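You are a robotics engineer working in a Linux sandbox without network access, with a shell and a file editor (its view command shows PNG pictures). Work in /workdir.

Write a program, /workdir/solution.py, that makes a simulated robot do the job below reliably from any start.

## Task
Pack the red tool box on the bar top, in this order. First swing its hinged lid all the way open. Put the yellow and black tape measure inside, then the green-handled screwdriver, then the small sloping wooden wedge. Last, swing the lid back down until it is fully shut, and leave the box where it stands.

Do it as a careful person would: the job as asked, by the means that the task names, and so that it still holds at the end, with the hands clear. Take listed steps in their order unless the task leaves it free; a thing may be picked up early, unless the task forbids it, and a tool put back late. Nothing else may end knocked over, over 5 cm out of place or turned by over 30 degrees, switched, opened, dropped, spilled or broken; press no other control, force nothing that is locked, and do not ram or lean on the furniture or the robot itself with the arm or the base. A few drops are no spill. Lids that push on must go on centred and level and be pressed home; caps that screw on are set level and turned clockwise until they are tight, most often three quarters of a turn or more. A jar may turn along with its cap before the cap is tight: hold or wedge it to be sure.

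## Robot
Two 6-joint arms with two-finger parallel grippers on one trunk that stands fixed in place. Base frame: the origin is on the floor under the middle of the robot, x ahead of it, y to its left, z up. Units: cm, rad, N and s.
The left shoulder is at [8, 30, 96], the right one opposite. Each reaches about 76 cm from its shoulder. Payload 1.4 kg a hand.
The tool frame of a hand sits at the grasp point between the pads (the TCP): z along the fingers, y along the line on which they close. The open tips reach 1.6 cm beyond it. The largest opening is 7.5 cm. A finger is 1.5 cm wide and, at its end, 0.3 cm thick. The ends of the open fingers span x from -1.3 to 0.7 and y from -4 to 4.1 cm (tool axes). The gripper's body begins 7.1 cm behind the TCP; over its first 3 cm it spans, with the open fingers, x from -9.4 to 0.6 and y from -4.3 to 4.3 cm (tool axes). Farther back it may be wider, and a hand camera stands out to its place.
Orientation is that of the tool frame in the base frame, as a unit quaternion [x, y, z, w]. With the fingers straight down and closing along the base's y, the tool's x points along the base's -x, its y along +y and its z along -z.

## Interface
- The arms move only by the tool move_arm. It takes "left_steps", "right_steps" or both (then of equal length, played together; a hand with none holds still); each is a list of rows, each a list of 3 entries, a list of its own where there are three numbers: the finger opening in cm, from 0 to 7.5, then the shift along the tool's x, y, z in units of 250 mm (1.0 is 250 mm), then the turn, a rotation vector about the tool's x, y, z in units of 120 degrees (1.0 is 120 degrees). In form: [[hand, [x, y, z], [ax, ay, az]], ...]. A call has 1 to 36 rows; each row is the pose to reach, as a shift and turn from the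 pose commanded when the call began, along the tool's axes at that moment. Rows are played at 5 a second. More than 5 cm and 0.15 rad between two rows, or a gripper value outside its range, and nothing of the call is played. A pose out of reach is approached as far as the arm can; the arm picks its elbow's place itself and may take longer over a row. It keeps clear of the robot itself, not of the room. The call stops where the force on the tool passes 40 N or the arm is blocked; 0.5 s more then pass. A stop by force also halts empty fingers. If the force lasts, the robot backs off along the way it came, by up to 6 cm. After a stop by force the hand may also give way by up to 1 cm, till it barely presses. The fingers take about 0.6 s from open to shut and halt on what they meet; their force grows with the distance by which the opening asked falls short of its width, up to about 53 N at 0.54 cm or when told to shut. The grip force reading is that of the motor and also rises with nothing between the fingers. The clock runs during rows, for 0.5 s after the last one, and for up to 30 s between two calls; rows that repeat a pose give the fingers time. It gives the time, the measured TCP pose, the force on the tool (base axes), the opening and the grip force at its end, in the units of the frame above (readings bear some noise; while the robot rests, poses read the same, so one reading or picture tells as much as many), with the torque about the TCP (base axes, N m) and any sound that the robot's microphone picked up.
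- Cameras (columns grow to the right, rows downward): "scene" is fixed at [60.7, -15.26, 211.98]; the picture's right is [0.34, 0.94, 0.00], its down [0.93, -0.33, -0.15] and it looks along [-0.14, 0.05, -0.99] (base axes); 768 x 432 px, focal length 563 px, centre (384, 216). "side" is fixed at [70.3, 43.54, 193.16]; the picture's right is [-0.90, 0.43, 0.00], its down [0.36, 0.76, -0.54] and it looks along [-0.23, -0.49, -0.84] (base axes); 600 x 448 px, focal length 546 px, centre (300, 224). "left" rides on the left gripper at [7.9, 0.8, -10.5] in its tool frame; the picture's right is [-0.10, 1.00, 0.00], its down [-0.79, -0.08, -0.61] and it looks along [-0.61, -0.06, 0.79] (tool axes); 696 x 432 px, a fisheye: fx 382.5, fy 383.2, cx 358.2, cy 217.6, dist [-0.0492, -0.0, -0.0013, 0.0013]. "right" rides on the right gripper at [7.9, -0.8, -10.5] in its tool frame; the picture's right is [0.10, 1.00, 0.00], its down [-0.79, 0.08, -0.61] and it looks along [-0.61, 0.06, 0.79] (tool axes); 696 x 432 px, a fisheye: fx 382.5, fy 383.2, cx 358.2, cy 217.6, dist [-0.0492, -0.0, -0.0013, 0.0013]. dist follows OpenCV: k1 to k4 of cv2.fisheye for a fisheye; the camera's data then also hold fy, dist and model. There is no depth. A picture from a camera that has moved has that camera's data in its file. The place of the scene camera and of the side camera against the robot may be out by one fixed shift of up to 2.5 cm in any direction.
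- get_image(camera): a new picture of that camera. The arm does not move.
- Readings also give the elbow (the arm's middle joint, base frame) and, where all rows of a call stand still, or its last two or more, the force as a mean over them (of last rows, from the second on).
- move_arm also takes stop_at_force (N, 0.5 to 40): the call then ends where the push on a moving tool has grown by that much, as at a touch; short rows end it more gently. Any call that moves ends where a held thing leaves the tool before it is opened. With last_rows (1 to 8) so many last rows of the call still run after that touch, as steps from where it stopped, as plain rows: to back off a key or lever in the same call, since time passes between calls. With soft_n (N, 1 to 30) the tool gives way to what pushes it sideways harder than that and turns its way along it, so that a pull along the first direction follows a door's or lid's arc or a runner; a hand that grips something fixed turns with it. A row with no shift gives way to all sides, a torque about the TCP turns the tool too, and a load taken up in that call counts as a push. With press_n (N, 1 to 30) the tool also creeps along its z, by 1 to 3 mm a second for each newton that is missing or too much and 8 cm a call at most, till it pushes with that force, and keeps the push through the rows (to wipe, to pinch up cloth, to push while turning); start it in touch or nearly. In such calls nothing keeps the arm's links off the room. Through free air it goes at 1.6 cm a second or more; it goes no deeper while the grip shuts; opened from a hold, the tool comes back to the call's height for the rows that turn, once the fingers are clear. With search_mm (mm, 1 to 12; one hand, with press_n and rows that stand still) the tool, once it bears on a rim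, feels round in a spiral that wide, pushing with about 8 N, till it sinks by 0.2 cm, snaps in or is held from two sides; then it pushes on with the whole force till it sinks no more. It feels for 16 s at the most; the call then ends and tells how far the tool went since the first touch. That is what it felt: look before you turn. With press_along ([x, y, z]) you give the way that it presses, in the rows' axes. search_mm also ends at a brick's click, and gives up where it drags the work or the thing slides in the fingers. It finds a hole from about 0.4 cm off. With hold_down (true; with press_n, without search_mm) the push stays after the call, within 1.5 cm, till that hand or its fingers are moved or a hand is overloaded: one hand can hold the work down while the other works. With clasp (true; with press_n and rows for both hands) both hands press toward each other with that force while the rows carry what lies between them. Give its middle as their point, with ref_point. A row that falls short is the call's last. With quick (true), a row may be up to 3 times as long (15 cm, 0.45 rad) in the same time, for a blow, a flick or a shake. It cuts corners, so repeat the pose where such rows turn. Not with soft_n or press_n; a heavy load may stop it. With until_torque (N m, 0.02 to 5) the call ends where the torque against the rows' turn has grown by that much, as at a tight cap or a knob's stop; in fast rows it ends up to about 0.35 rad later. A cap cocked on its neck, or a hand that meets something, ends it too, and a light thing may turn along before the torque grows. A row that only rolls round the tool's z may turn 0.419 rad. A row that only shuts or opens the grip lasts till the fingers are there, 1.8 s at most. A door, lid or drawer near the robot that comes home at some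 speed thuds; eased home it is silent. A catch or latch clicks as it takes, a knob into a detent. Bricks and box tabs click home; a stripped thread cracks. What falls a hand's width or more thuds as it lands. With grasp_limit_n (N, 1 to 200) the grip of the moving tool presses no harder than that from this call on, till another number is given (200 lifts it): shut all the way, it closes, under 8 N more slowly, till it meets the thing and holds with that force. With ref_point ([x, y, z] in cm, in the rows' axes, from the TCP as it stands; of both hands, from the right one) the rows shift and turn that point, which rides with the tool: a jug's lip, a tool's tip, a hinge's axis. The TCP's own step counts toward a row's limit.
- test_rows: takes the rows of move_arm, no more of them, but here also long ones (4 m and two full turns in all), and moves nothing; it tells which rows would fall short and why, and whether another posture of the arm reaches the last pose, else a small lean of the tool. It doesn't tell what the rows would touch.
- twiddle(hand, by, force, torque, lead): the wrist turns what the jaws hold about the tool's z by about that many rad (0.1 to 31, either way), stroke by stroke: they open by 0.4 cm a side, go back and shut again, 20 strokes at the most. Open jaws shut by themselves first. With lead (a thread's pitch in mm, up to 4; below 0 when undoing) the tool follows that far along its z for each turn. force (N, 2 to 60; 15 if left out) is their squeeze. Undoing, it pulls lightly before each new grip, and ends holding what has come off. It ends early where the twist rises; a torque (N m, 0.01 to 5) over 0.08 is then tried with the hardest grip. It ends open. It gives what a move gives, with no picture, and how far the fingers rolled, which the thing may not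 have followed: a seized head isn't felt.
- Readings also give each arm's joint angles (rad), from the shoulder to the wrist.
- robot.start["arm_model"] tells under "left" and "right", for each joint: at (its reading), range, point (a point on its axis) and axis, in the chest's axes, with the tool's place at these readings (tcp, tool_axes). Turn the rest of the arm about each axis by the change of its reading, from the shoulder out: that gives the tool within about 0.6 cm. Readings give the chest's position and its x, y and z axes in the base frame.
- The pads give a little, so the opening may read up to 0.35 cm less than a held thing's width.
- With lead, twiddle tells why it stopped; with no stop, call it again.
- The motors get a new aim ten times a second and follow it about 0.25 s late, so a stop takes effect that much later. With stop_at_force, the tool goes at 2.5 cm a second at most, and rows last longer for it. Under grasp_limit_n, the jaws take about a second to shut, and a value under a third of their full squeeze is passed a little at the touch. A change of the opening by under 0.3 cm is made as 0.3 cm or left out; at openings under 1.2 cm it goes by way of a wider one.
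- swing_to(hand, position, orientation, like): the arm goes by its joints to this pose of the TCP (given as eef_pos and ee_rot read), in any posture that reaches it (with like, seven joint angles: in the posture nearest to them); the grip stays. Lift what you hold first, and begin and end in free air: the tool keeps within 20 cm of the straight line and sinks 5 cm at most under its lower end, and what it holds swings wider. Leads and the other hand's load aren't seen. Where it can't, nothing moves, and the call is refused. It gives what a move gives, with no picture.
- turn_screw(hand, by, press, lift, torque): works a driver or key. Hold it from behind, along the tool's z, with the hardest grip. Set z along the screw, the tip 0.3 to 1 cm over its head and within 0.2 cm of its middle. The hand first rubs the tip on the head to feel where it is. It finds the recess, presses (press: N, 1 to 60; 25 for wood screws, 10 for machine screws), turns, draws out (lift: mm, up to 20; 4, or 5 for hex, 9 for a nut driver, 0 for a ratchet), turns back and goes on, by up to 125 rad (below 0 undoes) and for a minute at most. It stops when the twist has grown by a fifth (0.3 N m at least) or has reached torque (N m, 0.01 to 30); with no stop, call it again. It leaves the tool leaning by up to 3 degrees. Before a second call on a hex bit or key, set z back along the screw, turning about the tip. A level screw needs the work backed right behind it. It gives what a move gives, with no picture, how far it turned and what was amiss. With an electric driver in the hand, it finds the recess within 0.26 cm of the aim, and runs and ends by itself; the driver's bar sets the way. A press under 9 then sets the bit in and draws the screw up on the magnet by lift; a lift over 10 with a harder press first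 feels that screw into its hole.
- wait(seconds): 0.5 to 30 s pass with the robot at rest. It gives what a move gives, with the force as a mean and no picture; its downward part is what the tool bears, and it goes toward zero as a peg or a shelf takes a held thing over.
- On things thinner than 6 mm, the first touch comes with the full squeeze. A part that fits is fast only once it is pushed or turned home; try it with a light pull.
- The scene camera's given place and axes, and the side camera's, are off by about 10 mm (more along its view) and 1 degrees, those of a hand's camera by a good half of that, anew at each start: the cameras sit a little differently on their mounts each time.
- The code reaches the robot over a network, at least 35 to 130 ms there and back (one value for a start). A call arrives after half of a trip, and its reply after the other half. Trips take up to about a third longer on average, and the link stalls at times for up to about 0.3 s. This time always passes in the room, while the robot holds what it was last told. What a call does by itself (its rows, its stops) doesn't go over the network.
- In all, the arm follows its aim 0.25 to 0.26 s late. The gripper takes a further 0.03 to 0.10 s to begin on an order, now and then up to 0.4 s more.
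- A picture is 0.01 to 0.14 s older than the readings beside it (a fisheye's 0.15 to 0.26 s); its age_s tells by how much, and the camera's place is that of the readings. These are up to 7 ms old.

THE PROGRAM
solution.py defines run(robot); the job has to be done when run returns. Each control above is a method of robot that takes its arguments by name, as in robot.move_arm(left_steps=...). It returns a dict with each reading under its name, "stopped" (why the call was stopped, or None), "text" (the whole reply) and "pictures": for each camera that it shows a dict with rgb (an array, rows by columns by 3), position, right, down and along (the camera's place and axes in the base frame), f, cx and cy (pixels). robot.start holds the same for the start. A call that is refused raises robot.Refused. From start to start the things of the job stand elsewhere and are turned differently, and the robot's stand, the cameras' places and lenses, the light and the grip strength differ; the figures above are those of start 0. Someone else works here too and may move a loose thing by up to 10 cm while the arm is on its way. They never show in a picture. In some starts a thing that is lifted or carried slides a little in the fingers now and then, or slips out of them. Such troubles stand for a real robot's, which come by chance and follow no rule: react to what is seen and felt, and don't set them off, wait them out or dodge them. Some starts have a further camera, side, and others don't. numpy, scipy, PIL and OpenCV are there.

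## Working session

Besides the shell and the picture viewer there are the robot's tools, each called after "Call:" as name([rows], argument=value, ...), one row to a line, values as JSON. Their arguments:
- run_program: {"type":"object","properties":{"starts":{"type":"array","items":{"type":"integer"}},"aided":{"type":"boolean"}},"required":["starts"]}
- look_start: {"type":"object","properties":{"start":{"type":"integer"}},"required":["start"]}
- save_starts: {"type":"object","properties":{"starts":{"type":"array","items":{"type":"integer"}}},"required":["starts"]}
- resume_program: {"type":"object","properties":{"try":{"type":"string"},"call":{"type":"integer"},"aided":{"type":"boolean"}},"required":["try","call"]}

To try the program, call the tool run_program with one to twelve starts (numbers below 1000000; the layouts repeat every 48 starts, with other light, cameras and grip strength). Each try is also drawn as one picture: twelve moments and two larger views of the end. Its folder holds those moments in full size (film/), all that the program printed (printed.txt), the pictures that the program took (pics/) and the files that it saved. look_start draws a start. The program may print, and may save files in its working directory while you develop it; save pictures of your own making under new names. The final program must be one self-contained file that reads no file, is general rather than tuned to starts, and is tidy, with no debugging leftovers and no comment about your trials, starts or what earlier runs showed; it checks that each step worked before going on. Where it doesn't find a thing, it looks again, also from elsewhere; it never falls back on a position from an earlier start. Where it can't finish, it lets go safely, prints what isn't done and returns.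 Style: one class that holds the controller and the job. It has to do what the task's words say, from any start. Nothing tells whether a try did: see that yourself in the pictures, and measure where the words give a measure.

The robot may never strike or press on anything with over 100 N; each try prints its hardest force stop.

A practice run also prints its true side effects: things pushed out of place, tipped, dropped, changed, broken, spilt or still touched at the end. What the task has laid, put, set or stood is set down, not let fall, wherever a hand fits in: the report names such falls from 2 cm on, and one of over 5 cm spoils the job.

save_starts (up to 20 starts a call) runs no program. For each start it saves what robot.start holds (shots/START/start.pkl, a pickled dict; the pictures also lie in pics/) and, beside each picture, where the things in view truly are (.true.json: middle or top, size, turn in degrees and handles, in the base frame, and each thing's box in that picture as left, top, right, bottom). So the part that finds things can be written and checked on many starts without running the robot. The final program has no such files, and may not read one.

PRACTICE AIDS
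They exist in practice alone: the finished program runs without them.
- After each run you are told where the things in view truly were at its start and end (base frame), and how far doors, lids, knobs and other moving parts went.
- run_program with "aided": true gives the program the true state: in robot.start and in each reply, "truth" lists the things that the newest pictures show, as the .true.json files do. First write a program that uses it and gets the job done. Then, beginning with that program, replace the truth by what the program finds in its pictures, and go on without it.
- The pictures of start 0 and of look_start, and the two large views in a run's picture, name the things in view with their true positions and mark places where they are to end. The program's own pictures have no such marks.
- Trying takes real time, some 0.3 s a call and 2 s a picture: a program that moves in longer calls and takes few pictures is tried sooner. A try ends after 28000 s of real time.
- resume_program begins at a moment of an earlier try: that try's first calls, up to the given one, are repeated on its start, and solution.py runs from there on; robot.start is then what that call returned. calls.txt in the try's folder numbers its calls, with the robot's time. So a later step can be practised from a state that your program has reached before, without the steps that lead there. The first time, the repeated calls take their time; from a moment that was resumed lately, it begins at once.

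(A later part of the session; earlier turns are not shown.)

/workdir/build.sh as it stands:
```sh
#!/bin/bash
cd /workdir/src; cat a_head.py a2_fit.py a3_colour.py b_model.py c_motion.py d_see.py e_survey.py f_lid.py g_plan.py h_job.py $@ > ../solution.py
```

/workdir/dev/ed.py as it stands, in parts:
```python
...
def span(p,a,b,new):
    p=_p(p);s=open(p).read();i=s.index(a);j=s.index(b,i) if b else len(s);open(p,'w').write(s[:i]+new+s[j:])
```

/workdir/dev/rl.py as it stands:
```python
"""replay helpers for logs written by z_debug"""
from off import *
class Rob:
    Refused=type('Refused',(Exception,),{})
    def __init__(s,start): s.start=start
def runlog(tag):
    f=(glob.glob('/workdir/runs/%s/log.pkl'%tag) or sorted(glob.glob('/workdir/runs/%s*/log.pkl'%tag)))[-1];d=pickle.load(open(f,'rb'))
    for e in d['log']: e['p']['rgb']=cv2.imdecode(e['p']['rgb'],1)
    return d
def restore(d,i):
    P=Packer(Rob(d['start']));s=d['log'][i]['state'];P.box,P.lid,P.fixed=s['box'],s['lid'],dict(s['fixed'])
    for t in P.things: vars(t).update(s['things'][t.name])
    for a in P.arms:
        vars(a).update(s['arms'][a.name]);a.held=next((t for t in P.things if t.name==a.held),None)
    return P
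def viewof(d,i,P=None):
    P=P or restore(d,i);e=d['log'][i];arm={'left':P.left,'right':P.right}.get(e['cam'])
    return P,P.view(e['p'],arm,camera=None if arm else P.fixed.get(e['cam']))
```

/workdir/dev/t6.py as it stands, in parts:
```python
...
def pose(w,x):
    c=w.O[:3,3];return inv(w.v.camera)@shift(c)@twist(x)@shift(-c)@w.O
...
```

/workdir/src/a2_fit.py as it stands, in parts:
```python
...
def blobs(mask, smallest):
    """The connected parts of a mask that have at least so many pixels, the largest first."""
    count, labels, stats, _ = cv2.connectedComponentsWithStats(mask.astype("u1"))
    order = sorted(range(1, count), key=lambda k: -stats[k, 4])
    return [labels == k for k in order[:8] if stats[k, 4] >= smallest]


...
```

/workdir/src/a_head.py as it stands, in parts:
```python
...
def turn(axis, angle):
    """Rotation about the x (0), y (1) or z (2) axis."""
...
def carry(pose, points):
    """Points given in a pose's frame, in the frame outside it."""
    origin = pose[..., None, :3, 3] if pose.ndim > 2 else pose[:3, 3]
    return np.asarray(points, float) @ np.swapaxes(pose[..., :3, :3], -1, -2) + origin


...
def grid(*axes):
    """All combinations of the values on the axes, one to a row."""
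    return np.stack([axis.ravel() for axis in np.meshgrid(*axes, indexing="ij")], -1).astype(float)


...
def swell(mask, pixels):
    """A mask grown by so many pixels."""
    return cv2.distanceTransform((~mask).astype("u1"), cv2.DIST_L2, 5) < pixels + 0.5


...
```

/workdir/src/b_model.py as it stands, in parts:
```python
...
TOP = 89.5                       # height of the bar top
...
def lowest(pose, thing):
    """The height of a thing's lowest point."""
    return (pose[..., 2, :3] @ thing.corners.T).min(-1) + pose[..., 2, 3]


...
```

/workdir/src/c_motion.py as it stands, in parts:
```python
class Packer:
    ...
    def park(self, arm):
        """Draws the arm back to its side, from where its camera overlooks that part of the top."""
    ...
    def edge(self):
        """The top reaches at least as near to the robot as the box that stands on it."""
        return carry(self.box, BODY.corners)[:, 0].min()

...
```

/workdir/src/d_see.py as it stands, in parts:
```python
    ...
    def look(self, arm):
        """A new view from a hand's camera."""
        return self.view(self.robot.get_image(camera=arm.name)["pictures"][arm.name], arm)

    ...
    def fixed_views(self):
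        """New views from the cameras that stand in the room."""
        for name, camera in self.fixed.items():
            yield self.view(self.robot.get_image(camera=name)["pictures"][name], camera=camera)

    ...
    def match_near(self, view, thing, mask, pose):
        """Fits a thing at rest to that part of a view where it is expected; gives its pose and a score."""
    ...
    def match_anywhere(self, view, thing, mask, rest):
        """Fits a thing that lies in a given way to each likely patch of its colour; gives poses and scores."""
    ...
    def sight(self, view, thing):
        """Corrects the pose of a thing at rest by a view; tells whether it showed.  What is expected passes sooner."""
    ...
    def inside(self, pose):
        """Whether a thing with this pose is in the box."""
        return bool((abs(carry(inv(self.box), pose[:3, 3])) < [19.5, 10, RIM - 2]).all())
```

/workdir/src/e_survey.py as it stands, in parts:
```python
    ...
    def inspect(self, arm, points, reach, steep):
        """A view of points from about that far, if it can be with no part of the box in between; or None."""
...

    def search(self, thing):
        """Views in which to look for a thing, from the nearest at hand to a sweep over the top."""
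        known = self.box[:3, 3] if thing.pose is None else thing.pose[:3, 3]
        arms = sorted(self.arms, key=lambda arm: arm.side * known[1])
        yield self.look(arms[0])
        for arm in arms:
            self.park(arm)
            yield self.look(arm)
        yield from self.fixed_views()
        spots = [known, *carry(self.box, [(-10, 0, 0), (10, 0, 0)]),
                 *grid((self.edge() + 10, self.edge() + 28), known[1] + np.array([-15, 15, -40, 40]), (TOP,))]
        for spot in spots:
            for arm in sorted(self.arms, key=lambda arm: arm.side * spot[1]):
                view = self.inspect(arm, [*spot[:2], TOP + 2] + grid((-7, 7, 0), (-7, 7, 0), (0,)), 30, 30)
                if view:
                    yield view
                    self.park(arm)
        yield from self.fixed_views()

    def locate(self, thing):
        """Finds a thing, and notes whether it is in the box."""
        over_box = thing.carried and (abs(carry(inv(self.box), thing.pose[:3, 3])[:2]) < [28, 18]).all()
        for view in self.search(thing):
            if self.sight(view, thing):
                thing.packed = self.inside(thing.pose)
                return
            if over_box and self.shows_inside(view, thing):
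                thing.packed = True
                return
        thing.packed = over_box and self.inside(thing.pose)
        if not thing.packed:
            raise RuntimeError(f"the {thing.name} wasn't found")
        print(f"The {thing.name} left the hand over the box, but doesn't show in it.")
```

```bash
cd /workdir/dev && cat > t50.py <<'E'
from rl import *
import sys
d=runlog('035_start351111')
for i in map(int,sys.argv[1:]):
    P,v=viewof(d,i); t=P.things[0]
    print(i,d['log'][i]['cam'],None if t.pose is None else t.pose[:3,3].round(1), t.pass_mark)
    mask=getattr(v.masks,t.colour)&~v.hidden
    if t.pose is not None:
      for q in range(4):
        g=t.pose@turn(2,q*np.pi/2); p,s=P.match_near(v,t,mask,g); print('  near',q,p[:3,3].round(1),round(float(s),2))
    for k,rest in enumerate(t.rests):
        for p,s in P.match_anywhere(v,t,mask,rest): print('  any',k,p[:3,3].round(1),round(float(s),2))
    for blob in blobs(swell(mask,5),80):
        middle=t.bright[0].corners.mean(0);rest=t.rests[0]
        spot=P.spot(v,blob&mask,TOP+carry(rest,middle)[2]-lowest(rest,t));far=norm(spot-v.camera[:3,3])
        print('  blob',(blob&mask).sum(),spot.round(1),round(far,1),round((blob&mask).sum()*(far/v.picture['f'])**2/t.area,2))
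    im=v.picture['rgb'].copy(); im[mask]=(255,0,255); im[v.hidden]//=2
    cv2.imwrite('m%d.jpg'%i,im[...,::-1])
E
OMP_NUM_THREADS=1 python t50.py 21 22 25 31; python -c "
import cv2,numpy as np
ims=[cv2.imread('m%d.jpg'%i) for i in (21,22,25,31)]
cv2.imwrite('c.jpg',np.vstack([np.hstack(ims[:2]),np.hstack(ims[2:])]))"
```

```text
21 left None 0.67
  any 0 [57.9 48.2 91.7] 0.41
  any 1 [55.1 48.  93.9] 0.52
  any 2 [59.1 49.3 90.9] 0.38
  any 3 [55.2 47.6 93.7] 0.42
  any 4 [56.2 47.7 93. ] 0.42
  blob 423 [53.9 48.4 94. ] 44.1 0.18
  blob 210 [54.2 43.2 94. ] 43.2 0.08
22 left None 0.67
  any 0 [57.4 48.  92. ] 0.4
  any 1 [56.2 48.3 93.1] 0.53
  any 2 [56.6 48.2 92.5] 0.49
  any 3 [55.9 47.9 93.2] 0.42
  any 4 [56.9 48.1 92.8] 0.46
  blob 430 [53.9 48.4 94. ] 44.1 0.18
  blob 209 [54.2 43.1 94. ] 43.2 0.08
25 left [57.6 42.9 91.9] 0.67
  near 0 [56.2 46.5 92.5] 0.59
  near 1 [57.3 47.1 92. ] 0.52
  near 2 [56.7 46.5 92.4] 0.53
  near 3 [56.7 47.  92.2] 0.49
  any 0 [57.2 46.9 92.1] 0.58
  any 1 [57.7 47.  91. ] 0.3
  any 2 [56.9 48.  91.1] 0.28
  any 3 [57.2 48.  91. ] 0.26
  any 4 [56.9 46.  92.7] 0.37
  blob 3837 [57.3 45.5 94. ] 19.2 0.3
  blob 1025 [54.6 40.6 94. ] 14.5 0.05
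  blob 337 [52.7 46.  94. ] 18.2 0.02
31 left [57.5 43.1 92. ] 0.67
  near 0 [56.9 47.6 91.9] 0.62
  near 1 [56.9 47.  92.1] 0.45
  near 2 [56.1 46.3 92.6] 0.54
  near 3 [56.9 47.4 91.9] 0.5
  any 0 [57.  47.3 92. ] 0.56
  any 1 [56.3 46.4 92.3] 0.37
  any 2 [57.2 47.6 90.7] 0.26
  any 3 [56.1 45.4 93.2] 0.35
  any 4 [55.5 45.8 93.1] 0.37
  blob 4628 [56.7 45.7 94. ] 18.6 0.34
  blob 1047 [54.5 40.9 94. ] 14.3 0.05
```

View /workdir/dev/c.jpg

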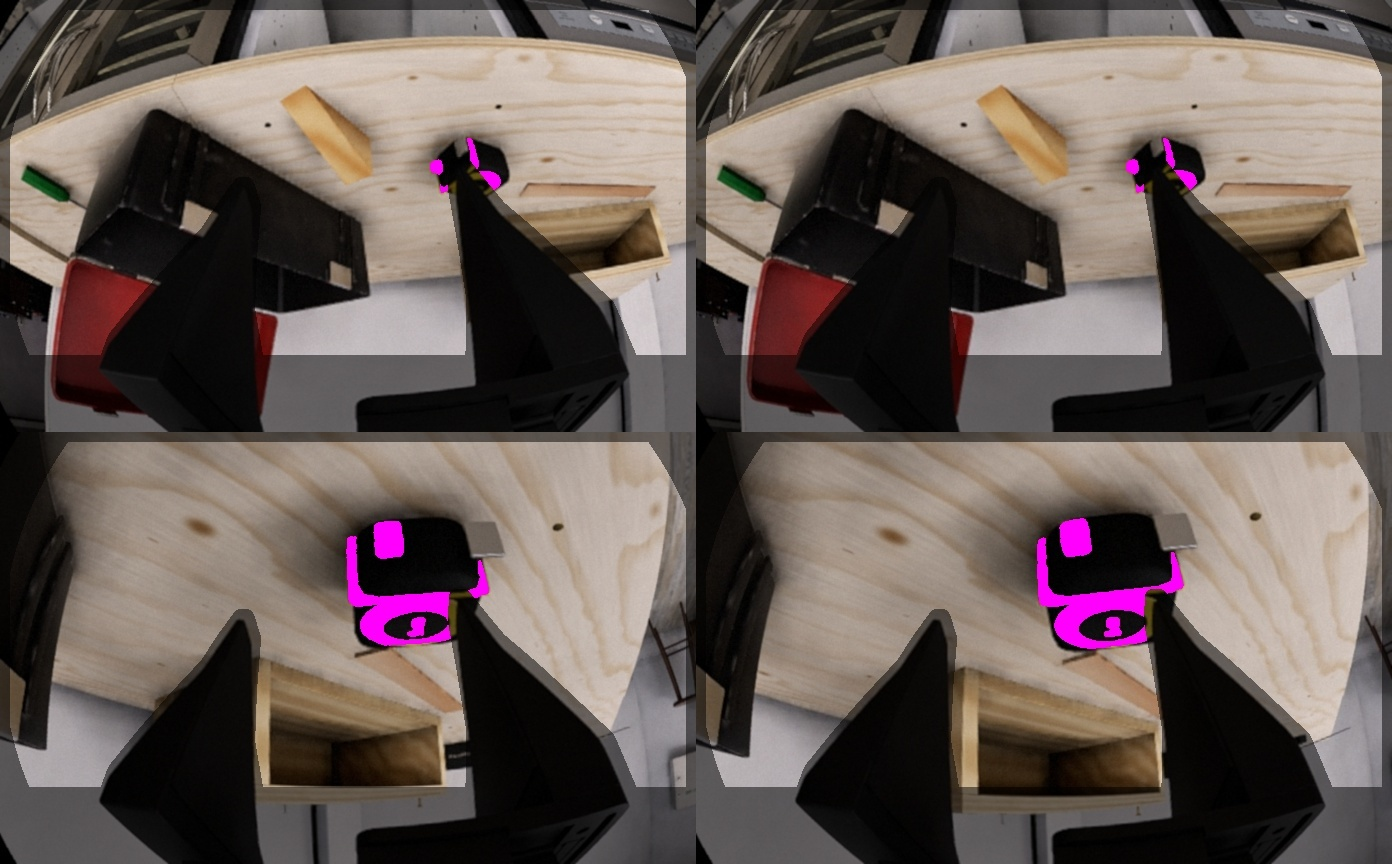

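```bash
cd /workdir && cp -r src old/src_ctx9 && cat dev/ed.py && for f in runs/03[345]_start*/trace.txt; do grep -A1 -E "picture [0-9]+ (scene|side)" $f | grep -E "sight.*True" | sed "s|^|$(dirname $f | cut -c6-) |" | cut -c1-150; done; sed -n '/def viewpoints/,/^    def [a-z_]*(self/p' src/c_motion.py src/d_see.py src/e_survey.py
```

```text
def _p(p): return '/workdir/src/'+p+('' if p.endswith('.py') else '.py')
def sub(p,a,b,cnt=1):
    p=_p(p);s=open(p).read();assert a in s,(p,a);open(p,'w').write(s.replace(a,b) if cnt==0 else s.replace(a,b,cnt))
def span(p,a,b,new):
    p=_p(p);s=open(p).read();i=s.index(a);j=s.index(b,i) if b else len(s);open(p,'w').write(s[:i]+new+s[j:])
033_start315556 [ 98  241.9]     = sight(view, tape measure) -> True <[63.4   0.63 92.91] z[0. 0. 1.]> yaw 8 (3s cpu)
033_start315556 [148  411.1]     = sight(view, wedge) -> True <[55.05 -9.27 91.68] z[-0. -0.  1.]> yaw -128 
033_start317333 [172  475.4]     = sight(view, screwdriver) -> True <[50.96  1.11 92.01] z[-0. -0.  1.]> yaw 23 
033_start317333 [195  552.6]     = sight(view, wedge) -> True <[ 54.78 -10.8   93.1 ] z[-0.  0.  1.]> yaw -113 
033_start319111 [122  318.3]     = sight(view, screwdriver) -> True <[61.66 -5.52 92.33] z[-0. -0.  1.]> yaw 23 
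033_start319111 [144  380.7]     = sight(view, wedge) -> True <[55.81 -1.94 91.94] z[-0.  0.  1.]> yaw 54 
033_start320888 [115  323.9]     = sight(view, screwdriver) -> True <[62.27 -5.89 91.97] z[-0. -0.  1.]> yaw 32 
033_start322666 [115  325.1]     = sight(view, screwdriver) -> True <[55.5  14.58 91.63] z[0. 0. 1.]> yaw -161 
033_start322666 [139  378.7]     = sight(view, wedge) -> True <[57.29  8.43 93.73] z[-0. -0.  1.]> yaw 5 
033_start324443 [139  389.7]     = sight(view, screwdriver) -> True <[ 58.96 -13.71  91.59] z[ 0. -0.  1.]> yaw -148 
033_start326220 [156  395.2]     = sight(view, screwdriver) -> True <[57.93 -3.43 92.45] z[-0.  0.  1.]> yaw 20 
034_start327997 [137  398.0]     = sight(view, wedge) -> True <[60.95 -3.23 95.56] z[-0.  0.  1.]> yaw -7 
034_start329776 [120  310.2]     = sight(view, screwdriver) -> True <[55.09 13.07 91.85] z[-0.  0.  1.]> yaw -147 
034_start329776 [142  363.5]     = sight(view, wedge) -> True <[58.07  5.6  91.6 ] z[0. 0. 1.]> yaw 3 
034_start333331 [142  394.0]     = sight(view, wedge) -> True <[56.03  0.51 91.5 ] z[-0. -0.  1.]> yaw 62 
034_start335109 [131  323.9]     = sight(view, screwdriver) -> True <[58.21  1.11 91.61] z[0. 0. 1.]> yaw -145 
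034_start335109 [154  380.8]     = sight(view, wedge) -> True <[57.51  7.36 91.67] z[-0. -0.  1.]> yaw 14 
034_start336888 [122  318.0]     = sight(view, screwdriver) -> True <[59.1  12.79 91.91] z[0. 0. 1.]> yaw 29 
034_start336888 [145  373.3]     = sight(view, wedge) -> True <[58.45  5.14 92.07] z[ 0. -0.  1.]> yaw 4 
034_start338668 [120  319.9]     = sight(view, screwdriver) -> True <[57.54 -2.95 92.71] z[0. 0. 1.]> yaw -119 
034_start340446 [122  320.9]     = sight(view, screwdriver) -> True <[53.89  9.35 92.16] z[ 0. -0.  1.]> yaw -158 
034_start340446 [146  375.2]     = sight(view, wedge) -> True <[58.69  4.25 91.77] z[-0.  0.  1.]> yaw 3 
034_start342223 [132  353.6]     = sight(view, screwdriver) -> True <[54.55  0.14 92.36] z[ 0. -0.  1.]> yaw 35 
035_start344000 [ 99  260.4]     = sight(view, tape measure) -> True <[66.88 15.85 91.87] z[-0. -0.  1.]> yaw 2 (4s cpu)
035_start345777 [120  360.5]     = sight(view, screwdriver) -> True <[55.31 -0.85 93.21] z[0. 0. 1.]> yaw -164 
035_start347555 [118  341.3]     = sight(view, screwdriver) -> True <[59.34  1.57 91.14] z[ 0. -0.  1.]> yaw -143 
035_start347555 [141  404.9]     = sight(view, wedge) -> True <[57.19  6.81 91.68] z[-0.  0.  1.]> yaw 13 
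035_start349332 [146  413.0]     = sight(view, wedge) -> True <[55.96 12.95 92.19] z[ 0. -0.  1.]> yaw 37 
035_start351111 [ 75  178.3]     = sight(view, tape measure) -> True <[57.61 42.89 91.87] z[ 0. -0.  1.]> yaw -120 
035_start351111 [ 84  259.3]     = sight(view, tape measure) -> True <[57.46 43.1  91.96] z[ 0. -0.  1.]> yaw -125 
035_start351111 [ 93  333.5]     = sight(view, tape measure) -> True <[58.61 42.   91.16] z[ 0. -0.  1.]> yaw -121 
035_start352889 [141  405.9]     = sight(view, screwdriver) -> True <[60.03  9.91 91.81] z[ 0. -0.  1.]> yaw 169 
035_start352889 [166  465.1]     = sight(view, wedge) -> True <[56.85 15.93 89.59] z[-0.  0.  1.]> yaw 19 
035_start354667 [120  362.5]     = sight(view, screwdriver) -> True <[55.49 -0.3  91.85] z[ 0. -0.  1.]> yaw 172 
035_start354667 [145  423.6]     = sight(view, wedge) -> True <[55.1   4.91 91.89] z[0. 0. 1.]> yaw 10 
035_start356444 [ 71  179.7]     = sight(view, tape measure) -> True <[58.27 43.63 91.11] z[0. 0. 1.]> yaw -172 
035_start358223 [127  397.2]     = sight(view, screwdriver) -> True <[53.95  0.6  91.98] z[-0. -0.  1.]> yaw -140 
    def viewpoints(self, arm, points, reach, margin=3.5, steep=20):
        """Joint angles from which the hand's camera sees points from about that far, with their merits."""
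        count = 4000
        middle = points.mean(0)
        bearing = np.degrees(np.arctan2(middle[1] + 30 * arm.side, middle[0] - 6))
        heading, dip, roll = self.random.uniform([bearing - 60, steep, -80], [bearing + 60, 85, 80], (count, 3)).T
        cameras = (shift(middle) @ aim(heading, 90 - dip, roll + 90) @ turn(0, -0.25)
                   @ shift(self.random.uniform(0.8, 1.25, (count, 1)) * reach * [0, np.sin(0.25), -np.cos(0.25)]))
        q = self.joints(arm, cameras @ inv(arm.mount))
        possible = self.slack(arm, q) > 0.05
        if possible.any():
            possible[possible] = np.minimum(*self.room(arm, q[possible])) > margin
        q, cameras = q[possible], cameras[possible]
        return q, cameras, ~sample(swell(self.blind(arm), 12), project(arm.lens, carry(inv(cameras), points)))

    @staticmethod
    def blind(arm):
        """The pixels of a hand's camera that show nothing of the room: fingers, gripper and borders."""
        mask = np.ones(arm.lens["rgb"].shape[:2], bool)
        mask[3:-70, 3:-3] = False
        mask |= rays(arm.lens, np.indices(mask.shape)[::-1].transpose(1, 2, 0))[..., 2] < np.cos(1.0)
        for way in (1, -1):
            for part in FINGER:
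                mask |= paint(arm.lens, part, inv(arm.mount) @ np.diag([1.0, way, 1, 1]) @ shift(0, arm.width / 2, 0))
        return mask

    # ------------------------------------------------------------ seeing

    def look(self, arm):
```

```bash
cd /workdir/dev && python - <<'E'
from ed import *
span('e_survey','    def search(self, thing):','            if over_box and self.shows_inside','''    def close_ups(self, spot):
        """Views of a spot on the top from near by, one for each hand that gets there."""
        for arm in sorted(self.arms, key=lambda arm: arm.side * spot[1]):
            view = self.inspect(arm, [*spot[:2], TOP + 2] + grid((-7, 7, 0), (-7, 7, 0), (0,)), 30, 30)
            if view:
                yield view
                self.park(arm)

    def search(self, thing):
        """Views in which to look for a thing, from the nearest at hand to a sweep over the top."""
        known = self.box[:3, 3] if thing.pose is None else thing.pose[:3, 3]
        arms = sorted(self.arms, key=lambda arm: arm.side * known[1])
        yield self.look(arms[0])
        for arm in arms:
            self.park(arm)
            yield self.look(arm)
        yield from self.fixed_views()
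        for spot in (known, *carry(self.box, [(-10, 0, 0), (10, 0, 0)]),
                     *grid((self.edge() + 10, self.edge() + 28), known[1] + np.array([-15, 15, -40, 40]), (TOP,))):
            yield from self.close_ups(spot)
        yield from self.fixed_views()

    def locate(self, thing):
        """Finds a thing, and notes whether it is in the box.  A hand checks what only a camera in the room shows."""
        over_box = thing.carried and (abs(carry(inv(self.box), thing.pose[:3, 3])[:2]) < [28, 18]).all()
        for view in self.search(thing):
            if self.sight(view, thing):
                if not (view.arm or self.inside(thing.pose)):
                    any(self.sight(near, thing) for near in self.close_ups(thing.pose[:3, 3]))
                thing.packed = self.inside(thing.pose)
                return
''')
E
cd .. && sed -n '/def close_ups/,$p' src/e_survey.py && ./build.sh z_debug.py && cat src/z_debug.py | head -80; cat src/z_inject.py
```

```text
    def close_ups(self, spot):
        """Views of a spot on the top from near by, one for each hand that gets there."""
        for arm in sorted(self.arms, key=lambda arm: arm.side * spot[1]):
            view = self.inspect(arm, [*spot[:2], TOP + 2] + grid((-7, 7, 0), (-7, 7, 0), (0,)), 30, 30)
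            if view:
                yield view
                self.park(arm)

    def search(self, thing):
        """Views in which to look for a thing, from the nearest at hand to a sweep over the top."""
        known = self.box[:3, 3] if thing.pose is None else thing.pose[:3, 3]
        arms = sorted(self.arms, key=lambda arm: arm.side * known[1])
        yield self.look(arms[0])
        for arm in arms:
            self.park(arm)
            yield self.look(arm)
        yield from self.fixed_views()
        for spot in (known, *carry(self.box, [(-10, 0, 0), (10, 0, 0)]),
                     *grid((self.edge() + 10, self.edge() + 28), known[1] + np.array([-15, 15, -40, 40]), (TOP,))):
            yield from self.close_ups(spot)
        yield from self.fixed_views()

    def locate(self, thing):
        """Finds a thing, and notes whether it is in the box.  A hand checks what only a camera in the room shows."""
        over_box = thing.carried and (abs(carry(inv(self.box), thing.pose[:3, 3])[:2]) < [28, 18]).all()
        for view in self.search(thing):
            if self.sight(view, thing):
                if not (view.arm or self.inside(thing.pose)):
                    any(self.sight(near, thing) for near in self.close_ups(thing.pose[:3, 3]))
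                thing.packed = self.inside(thing.pose)
                return
            if over_box and self.shows_inside(view, thing):
                thing.packed = True
                return
        thing.packed = over_box and self.inside(thing.pose)
        if not thing.packed:
            raise RuntimeError(f"the {thing.name} wasn't found")
        print(f"The {thing.name} left the hand over the box, but doesn't show in it.")



# ======================= development only =======================
import pickle as _pickle, time as _time, traceback as _tb, os as _os
np.set_printoptions(precision=2, suppress=True, linewidth=200)
_NAMES = {'tape measure': ('tape measure', (0, 0, 0)), 'screwdriver': ('cross head screwdriver', (-3.4, 0, 0)), 'wedge': ('pine wedge', (1.83, 0, -.83))}


class _Proxy:
    def __init__(s, robot):
        s.r, s.start, s.Refused = robot, robot.start, robot.Refused
        s.calls, s.clock, s.truth, s.f, s.depth, s.log, s.P = 0, 0, {}, open('trace.txt', 'w'), 0, [], None
        s.note(robot.start)

    def say(s, *a):
        print('[%3d %6.1f]' % (s.calls, s.clock), '  ' * s.depth + ' '.join(str(x) for x in a), file=s.f, flush=True)

    def note(s, r):
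        s.clock = r.get('clock', s.clock)
        t = r.get('truth')
        if t:
            for x in (t['things'] if isinstance(t, dict) else t):
                s.truth[x['name']] = dict(x, at=s.calls)

    def __getattr__(s, name):
        def call(**k):
            s.calls += 1
            try:
                r = getattr(s.r, name)(**k)
            except s.Refused as e:
                s.say('REFUSED', name, e)
                raise
            s.note(r)
            if name == 'get_image':
                P = s.P
                s.log.append(dict(call=s.calls, cam=k['camera'], p=r['pictures'][k['camera']], truth=dict(s.truth), state=_state(P)))
                s.say('picture', len(s.log) - 1, k['camera'])
            else:
                s.last = r
                extra = [l for l in r['text'].splitlines() if 'so far' not in l and any(w in l.lower() for w in ('sound', 'reach', 'stop', 'heard', 'thud', 'click', 'left the', 'slip'))]
                if r['stopped'] or extra:
                    s.say('!!', name, r['stopped'], extra)
                for h in ('left', 'right'):
                    if h + '_steps' in k and s.verbose:
                        s.say('.', h, len(k[h + '_steps']), 'w %.2f' % r[h + '_gripper_width'], 'F', np.array(r[h + '_wrist_force']), 'pos', np.array(r[h + '_eef_pos']))
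            return r
        return call
    verbose = True


def _state(P):
    keys = ('offsets', 'base', 'opening', 'force', 'q', 'width', 'mount', 'sent', 'goal', 'command', 'bias', 'way')
    return dict(box=P.box, lid=P.lid, fixed=dict(P.fixed),
                arms={a.name: dict({k: getattr(a, k, None) for k in keys}, held=a.held.name if a.held else None) for a in P.arms},
                things={t.name: dict(pose=t.pose, packed=t.packed, carried=t.carried, in_hand=getattr(t, 'in_hand', None)) for t in P.things})


def _short(x):
    if isinstance(x, Record):
        if hasattr(x, 'name'): return x.name
        if hasattr(x, 'picture'): return 'view'
        if hasattr(x, 'cost') and hasattr(x, 'arm'):
            return 'move(%s %s cost %.1f)' % (x.arm.name, 'drag%d'%x.kind[2]+str(x.drag.moves[0][:2,3]) if x.hold is None else 'direct' if x.spot is None else 'stage' + _short(x.spot), x.cost)
        if hasattr(x, 'costs'): return 'n=%d %s' % (len(x.costs), x.costs[:3])
        return 'rec'
    if isinstance(x, np.ndarray):
        if x.shape == (4, 4): return '<%s z%s>' % (x[:3, 3], x[:3, 2])
        return str(x) if x.size < 8 else 'arr%s' % (x.shape,)
    if isinstance(x, float): return '%.2f' % x
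    if isinstance(x, list) and len(x) and isinstance(x[0], Record): return 'list'
    return str(x)


def _versus(P, name, args):
    T = P.robot.truth
    if P.box is None: return ''
    if name in ('follow_box', 'check_box', 'calibrate', 'swing_cage', 'swing_hook'):
        s = 'box %s %.1f lid %.1f' % (P.box[:3, 3], np.degrees(np.arctan2(P.box[1, 0], P.box[0, 0])), P.lid)
        if name == 'swing_hook': s += ' aloft %.2f' % P.aloft(P.left)
        if 'tool box' in T: s += ' | true %s %s lid %s' % (T['tool box']['centre'], T['tool box'].get('yaw'), T.get('tool box lid', {}).get('now'))


# ======================= development only: made-up troubles, to test the recovery =======================
_rng = np.random.default_rng()
_plan0, _get0 = Packer.plan, _Proxy.__getattr__
_done = set()


def _plan(self, thing, failed):
    if ('moved', thing.name) not in _done and _rng.random() < 0.6:
        for _ in range(100):
            a = _rng.uniform(0, 6.28)
            pose = shift(*(_rng.uniform(3, 10) * np.array([np.cos(a), np.sin(a), 0]))) @ thing.pose @ turn(2, _rng.normal(0, 0.3))
            pts = carry(pose, thing.corners)
            if distance(pts, self.box @ shift(0, -3, 0), (20, 13, 20)).min() > 3 and self.edge() < pts[:, 0].min() and pose[0, 3] < thing.pose[0, 3] + 2:
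                self.robot.say('INJECT !! moved', _short(pose)); thing.pose = pose
                break
    _done.add(('moved', thing.name))
    return _plan0(self, thing, failed)
Packer.plan = _plan


def _get(s, name):
    call = _get0(s, name)
    if name != 'move_arm': return call
    def f(**k):
        (key, rows), = k.items()
        arm = s.P.left if key[0] == 'l' else s.P.right
        if arm.held and rows[0][0] == 0 and ('drop', arm.held.name) not in _done and len(rows) > 6 and _rng.random() < 0.5:
            _done.add(('drop', arm.held.name))
            n = int(_rng.integers(3, len(rows)))
            w = min(arm.width + 1.5, 7.5)
            part = rows[:n] + [[w] + rows[n - 1][1:]] * 4
            r = call(**{key: part[:36]})
            s.P.note(r); s.say('INJECT !! drop', _short(s.P.tool(arm) @ arm.held.in_hand))
            r = call(**{key: [[0.0, [0, 0, 0], [0, 0, 0]]]})
            return dict(r, stopped='slip')
        return call(**k)
    return f
_Proxy.__getattr__ = _get
```

Call:
run_program(starts=[351111,356444])

```text
start 351111: the program ran to its end; ended at 491 s after 210 calls; force stops 0; side effects: none; picture: runs/036_start351111/film.png
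truly, at the start (base frame, cm): tool box lid middle [62.9, 14.3, 106.2], turned to -0.0 degrees (shut 0.0, open 105.0); tape measure middle [57.3, 46.8, 91.7], turned -120.0 degrees; tool box middle [63.0, 14.2, 95.6], turned -150.0 degrees; cross head screwdriver middle [55.4, -13.6, 90.8], turned 18.0 degrees; pine wedge middle [48.4, 30.5, 92.0], turned 30.0 degrees; cooler door lock middle [40.1, -27.0, 85.1], turned to 0.0 degrees (shut 90.0, open 0.0); tape hook middle [52.1, 44.8, 91.7], slid to -0.0 (shut 0.0, open 60.0); tape measure lock middle [56.0, 42.2, 91.7], slid to 0.0 (shut 0.0, open 1.3); mixer bottle middle [58.0, -22.0, 70.4], turned -50.0 degrees; dishwasher start button middle [40.0, 63.0, 81.9], slid to -0.0 (shut 0.0, open 0.2); drink can middle [62.9, -30.3, 65.4], turned -90.0 degrees; cooler can door middle [42.2, -26.4, 49.4], turned to 0.0 degrees (shut 0.0, open 100.0); cancel button middle [40.0, 72.5, 81.5], slid to -0.0 (shut 0.0, open 0.2); beer bottle middle [61.1, 12.2, 64.9], turned -90.0 degrees
truly, at the end (base frame, cm): tool box lid middle [63.0, 14.3, 106.2], turned to -0.0 degrees (shut 0.0, open 105.0); tape measure middle [69.6, 14.2, 92.1], turned 177.0 degrees; tool box middle [63.0, 14.2, 95.6], turned -150.0 degrees; cross head screwdriver middle [64.9, 20.6, 91.2], turned 43.0 degrees; pine wedge middle [60.0, 9.8, 92.4], turned -7.0 degrees; cooler door lock middle [40.1, -27.0, 85.1], turned to 0.0 degrees (shut 90.0, open 0.0); dishwasher start button middle [40.0, 63.0, 81.9], slid to -0.0 (shut 0.0, open 0.2); tape hook middle [65.5, 17.9, 92.1], slid to -0.0 (shut 0.0, open 60.0)
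truly, parts that move: tool box lid turns from 0 (shut) to 105 (open) degrees: -0 at the start, -0 to 105 on the way, -0 at the end; cooler door lock turns from 90 (shut) to 0 (open) degrees: 0 at the start, 0 to 0 on the way, 0 at the end; tape hook slides from 0 (shut) to 600 (open) mm: -0 at the start, -0 to -0 on the way, -0 at the end; tape measure lock slides from 0 (shut) to 13 (open) mm: 0 at the start, 0 to 0 on the way, 0 at the end; dishwasher start button slides from 0 (shut) to 2 (open) mm: -0 at the start, -0 to -0 on the way, -0 at the end; cooler can door turns from 0 (shut) to 100 (open) degrees: 0 at the start, 0 to 0 on the way, 0 at the end; cancel button slides from 0 (shut) to 2 (open) mm: -0 at the start, -0 to -0 on the way, -0 at the end; cooler top wine rack slides from 0 (shut) to 300 (open) mm: 0 at the start, 0 to 0 on the way, 0 at the end
Done: the box is packed and shut.
calls 210 clock 491 cpu 127

start 356444: the program ran to its end; ended at 446 s after 197 calls; force stops 0; side effects: none; picture: runs/036_start356444/film.png
truly, at the start (base frame, cm): tool box lid middle [57.9, 9.0, 106.2], turned to -0.0 degrees (shut 0.0, open 105.0); tape measure middle [58.3, 43.3, 91.7], turned -173.0 degrees; tool box middle [58.0, 8.9, 95.6], turned -150.0 degrees; cross head screwdriver middle [62.7, -33.9, 90.8], turned -56.0 degrees; pine wedge middle [43.4, 25.2, 92.0], turned 30.0 degrees; cooler door lock middle [35.1, -32.0, 85.1], turned to 0.0 degrees (shut 90.0, open 0.0); tape measure lock middle [53.8, 41.5, 91.7], slid to 0.0 (shut 0.0, open 1.3); tape hook middle [53.6, 46.2, 91.7], slid to -0.0 (shut 0.0, open 60.0); dishwasher start button middle [35.0, 58.0, 81.9], slid to -0.0 (shut 0.0, open 0.2); mixer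 bottle middle [53.0, -27.0, 70.4], turned -50.0 degrees; drink can middle [57.9, -35.3, 65.4], turned -90.0 degrees; cancel button middle [35.0, 67.5, 81.5], slid to -0.0 (shut 0.0, open 0.2); cooler can door middle [37.2, -31.4, 49.4], turned to 0.0 degrees (shut 0.0, open 100.0); beer bottle middle [56.1, 7.2, 64.9], turned -90.0 degrees
truly, at the end (base frame, cm): tool box lid middle [58.0, 9.0, 106.2], turned to -0.0 degrees (shut 0.0, open 105.0); tape measure middle [68.4, 14.2, 92.1], turned -170.0 degrees; tool box middle [58.0, 8.9, 95.6], turned -150.0 degrees; cross head screwdriver middle [63.8, 6.5, 93.3], turned 40.0 degrees; pine wedge middle [54.9, 9.4, 92.4], turned 29.0 degrees; cooler door lock middle [35.1, -32.0, 85.1], turned to 0.0 degrees (shut 90.0, open 0.0)
truly, parts that move: tool box lid turns from 0 (shut) to 105 (open) degrees: -0 at the start, -0 to 105 on the way, -0 at the end; cooler door lock turns from 90 (shut) to 0 (open) degrees: 0 at the start, 0 to 0 on the way, 0 at the end; tape measure lock slides from 0 (shut) to 13 (open) mm: 0 at the start, 0 to 0 on the way, 0 at the end; tape hook slides from 0 (shut) to 600 (open) mm: -0 at the start, -0 to -0 on the way, -0 at the end; dishwasher start button slides from 0 (shut) to 2 (open) mm: -0 at the start, -0 to -0 on the way, -0 at the end; cancel button slides from 0 (shut) to 2 (open) mm: -0 at the start, -0 to -0 on the way, -0 at the end; cooler can door turns from 0 (shut) to 100 (open) degrees: 0 at the start, 0 to 0 on the way, 0 at the end; half driven screw slides from 0 (shut) to 16 (open) mm: 9.6 at the start, 9.6 to 9.6 on the way, 9.6 at the end
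Done: the box is packed and shut.
calls 197 clock 446 cpu 110
```

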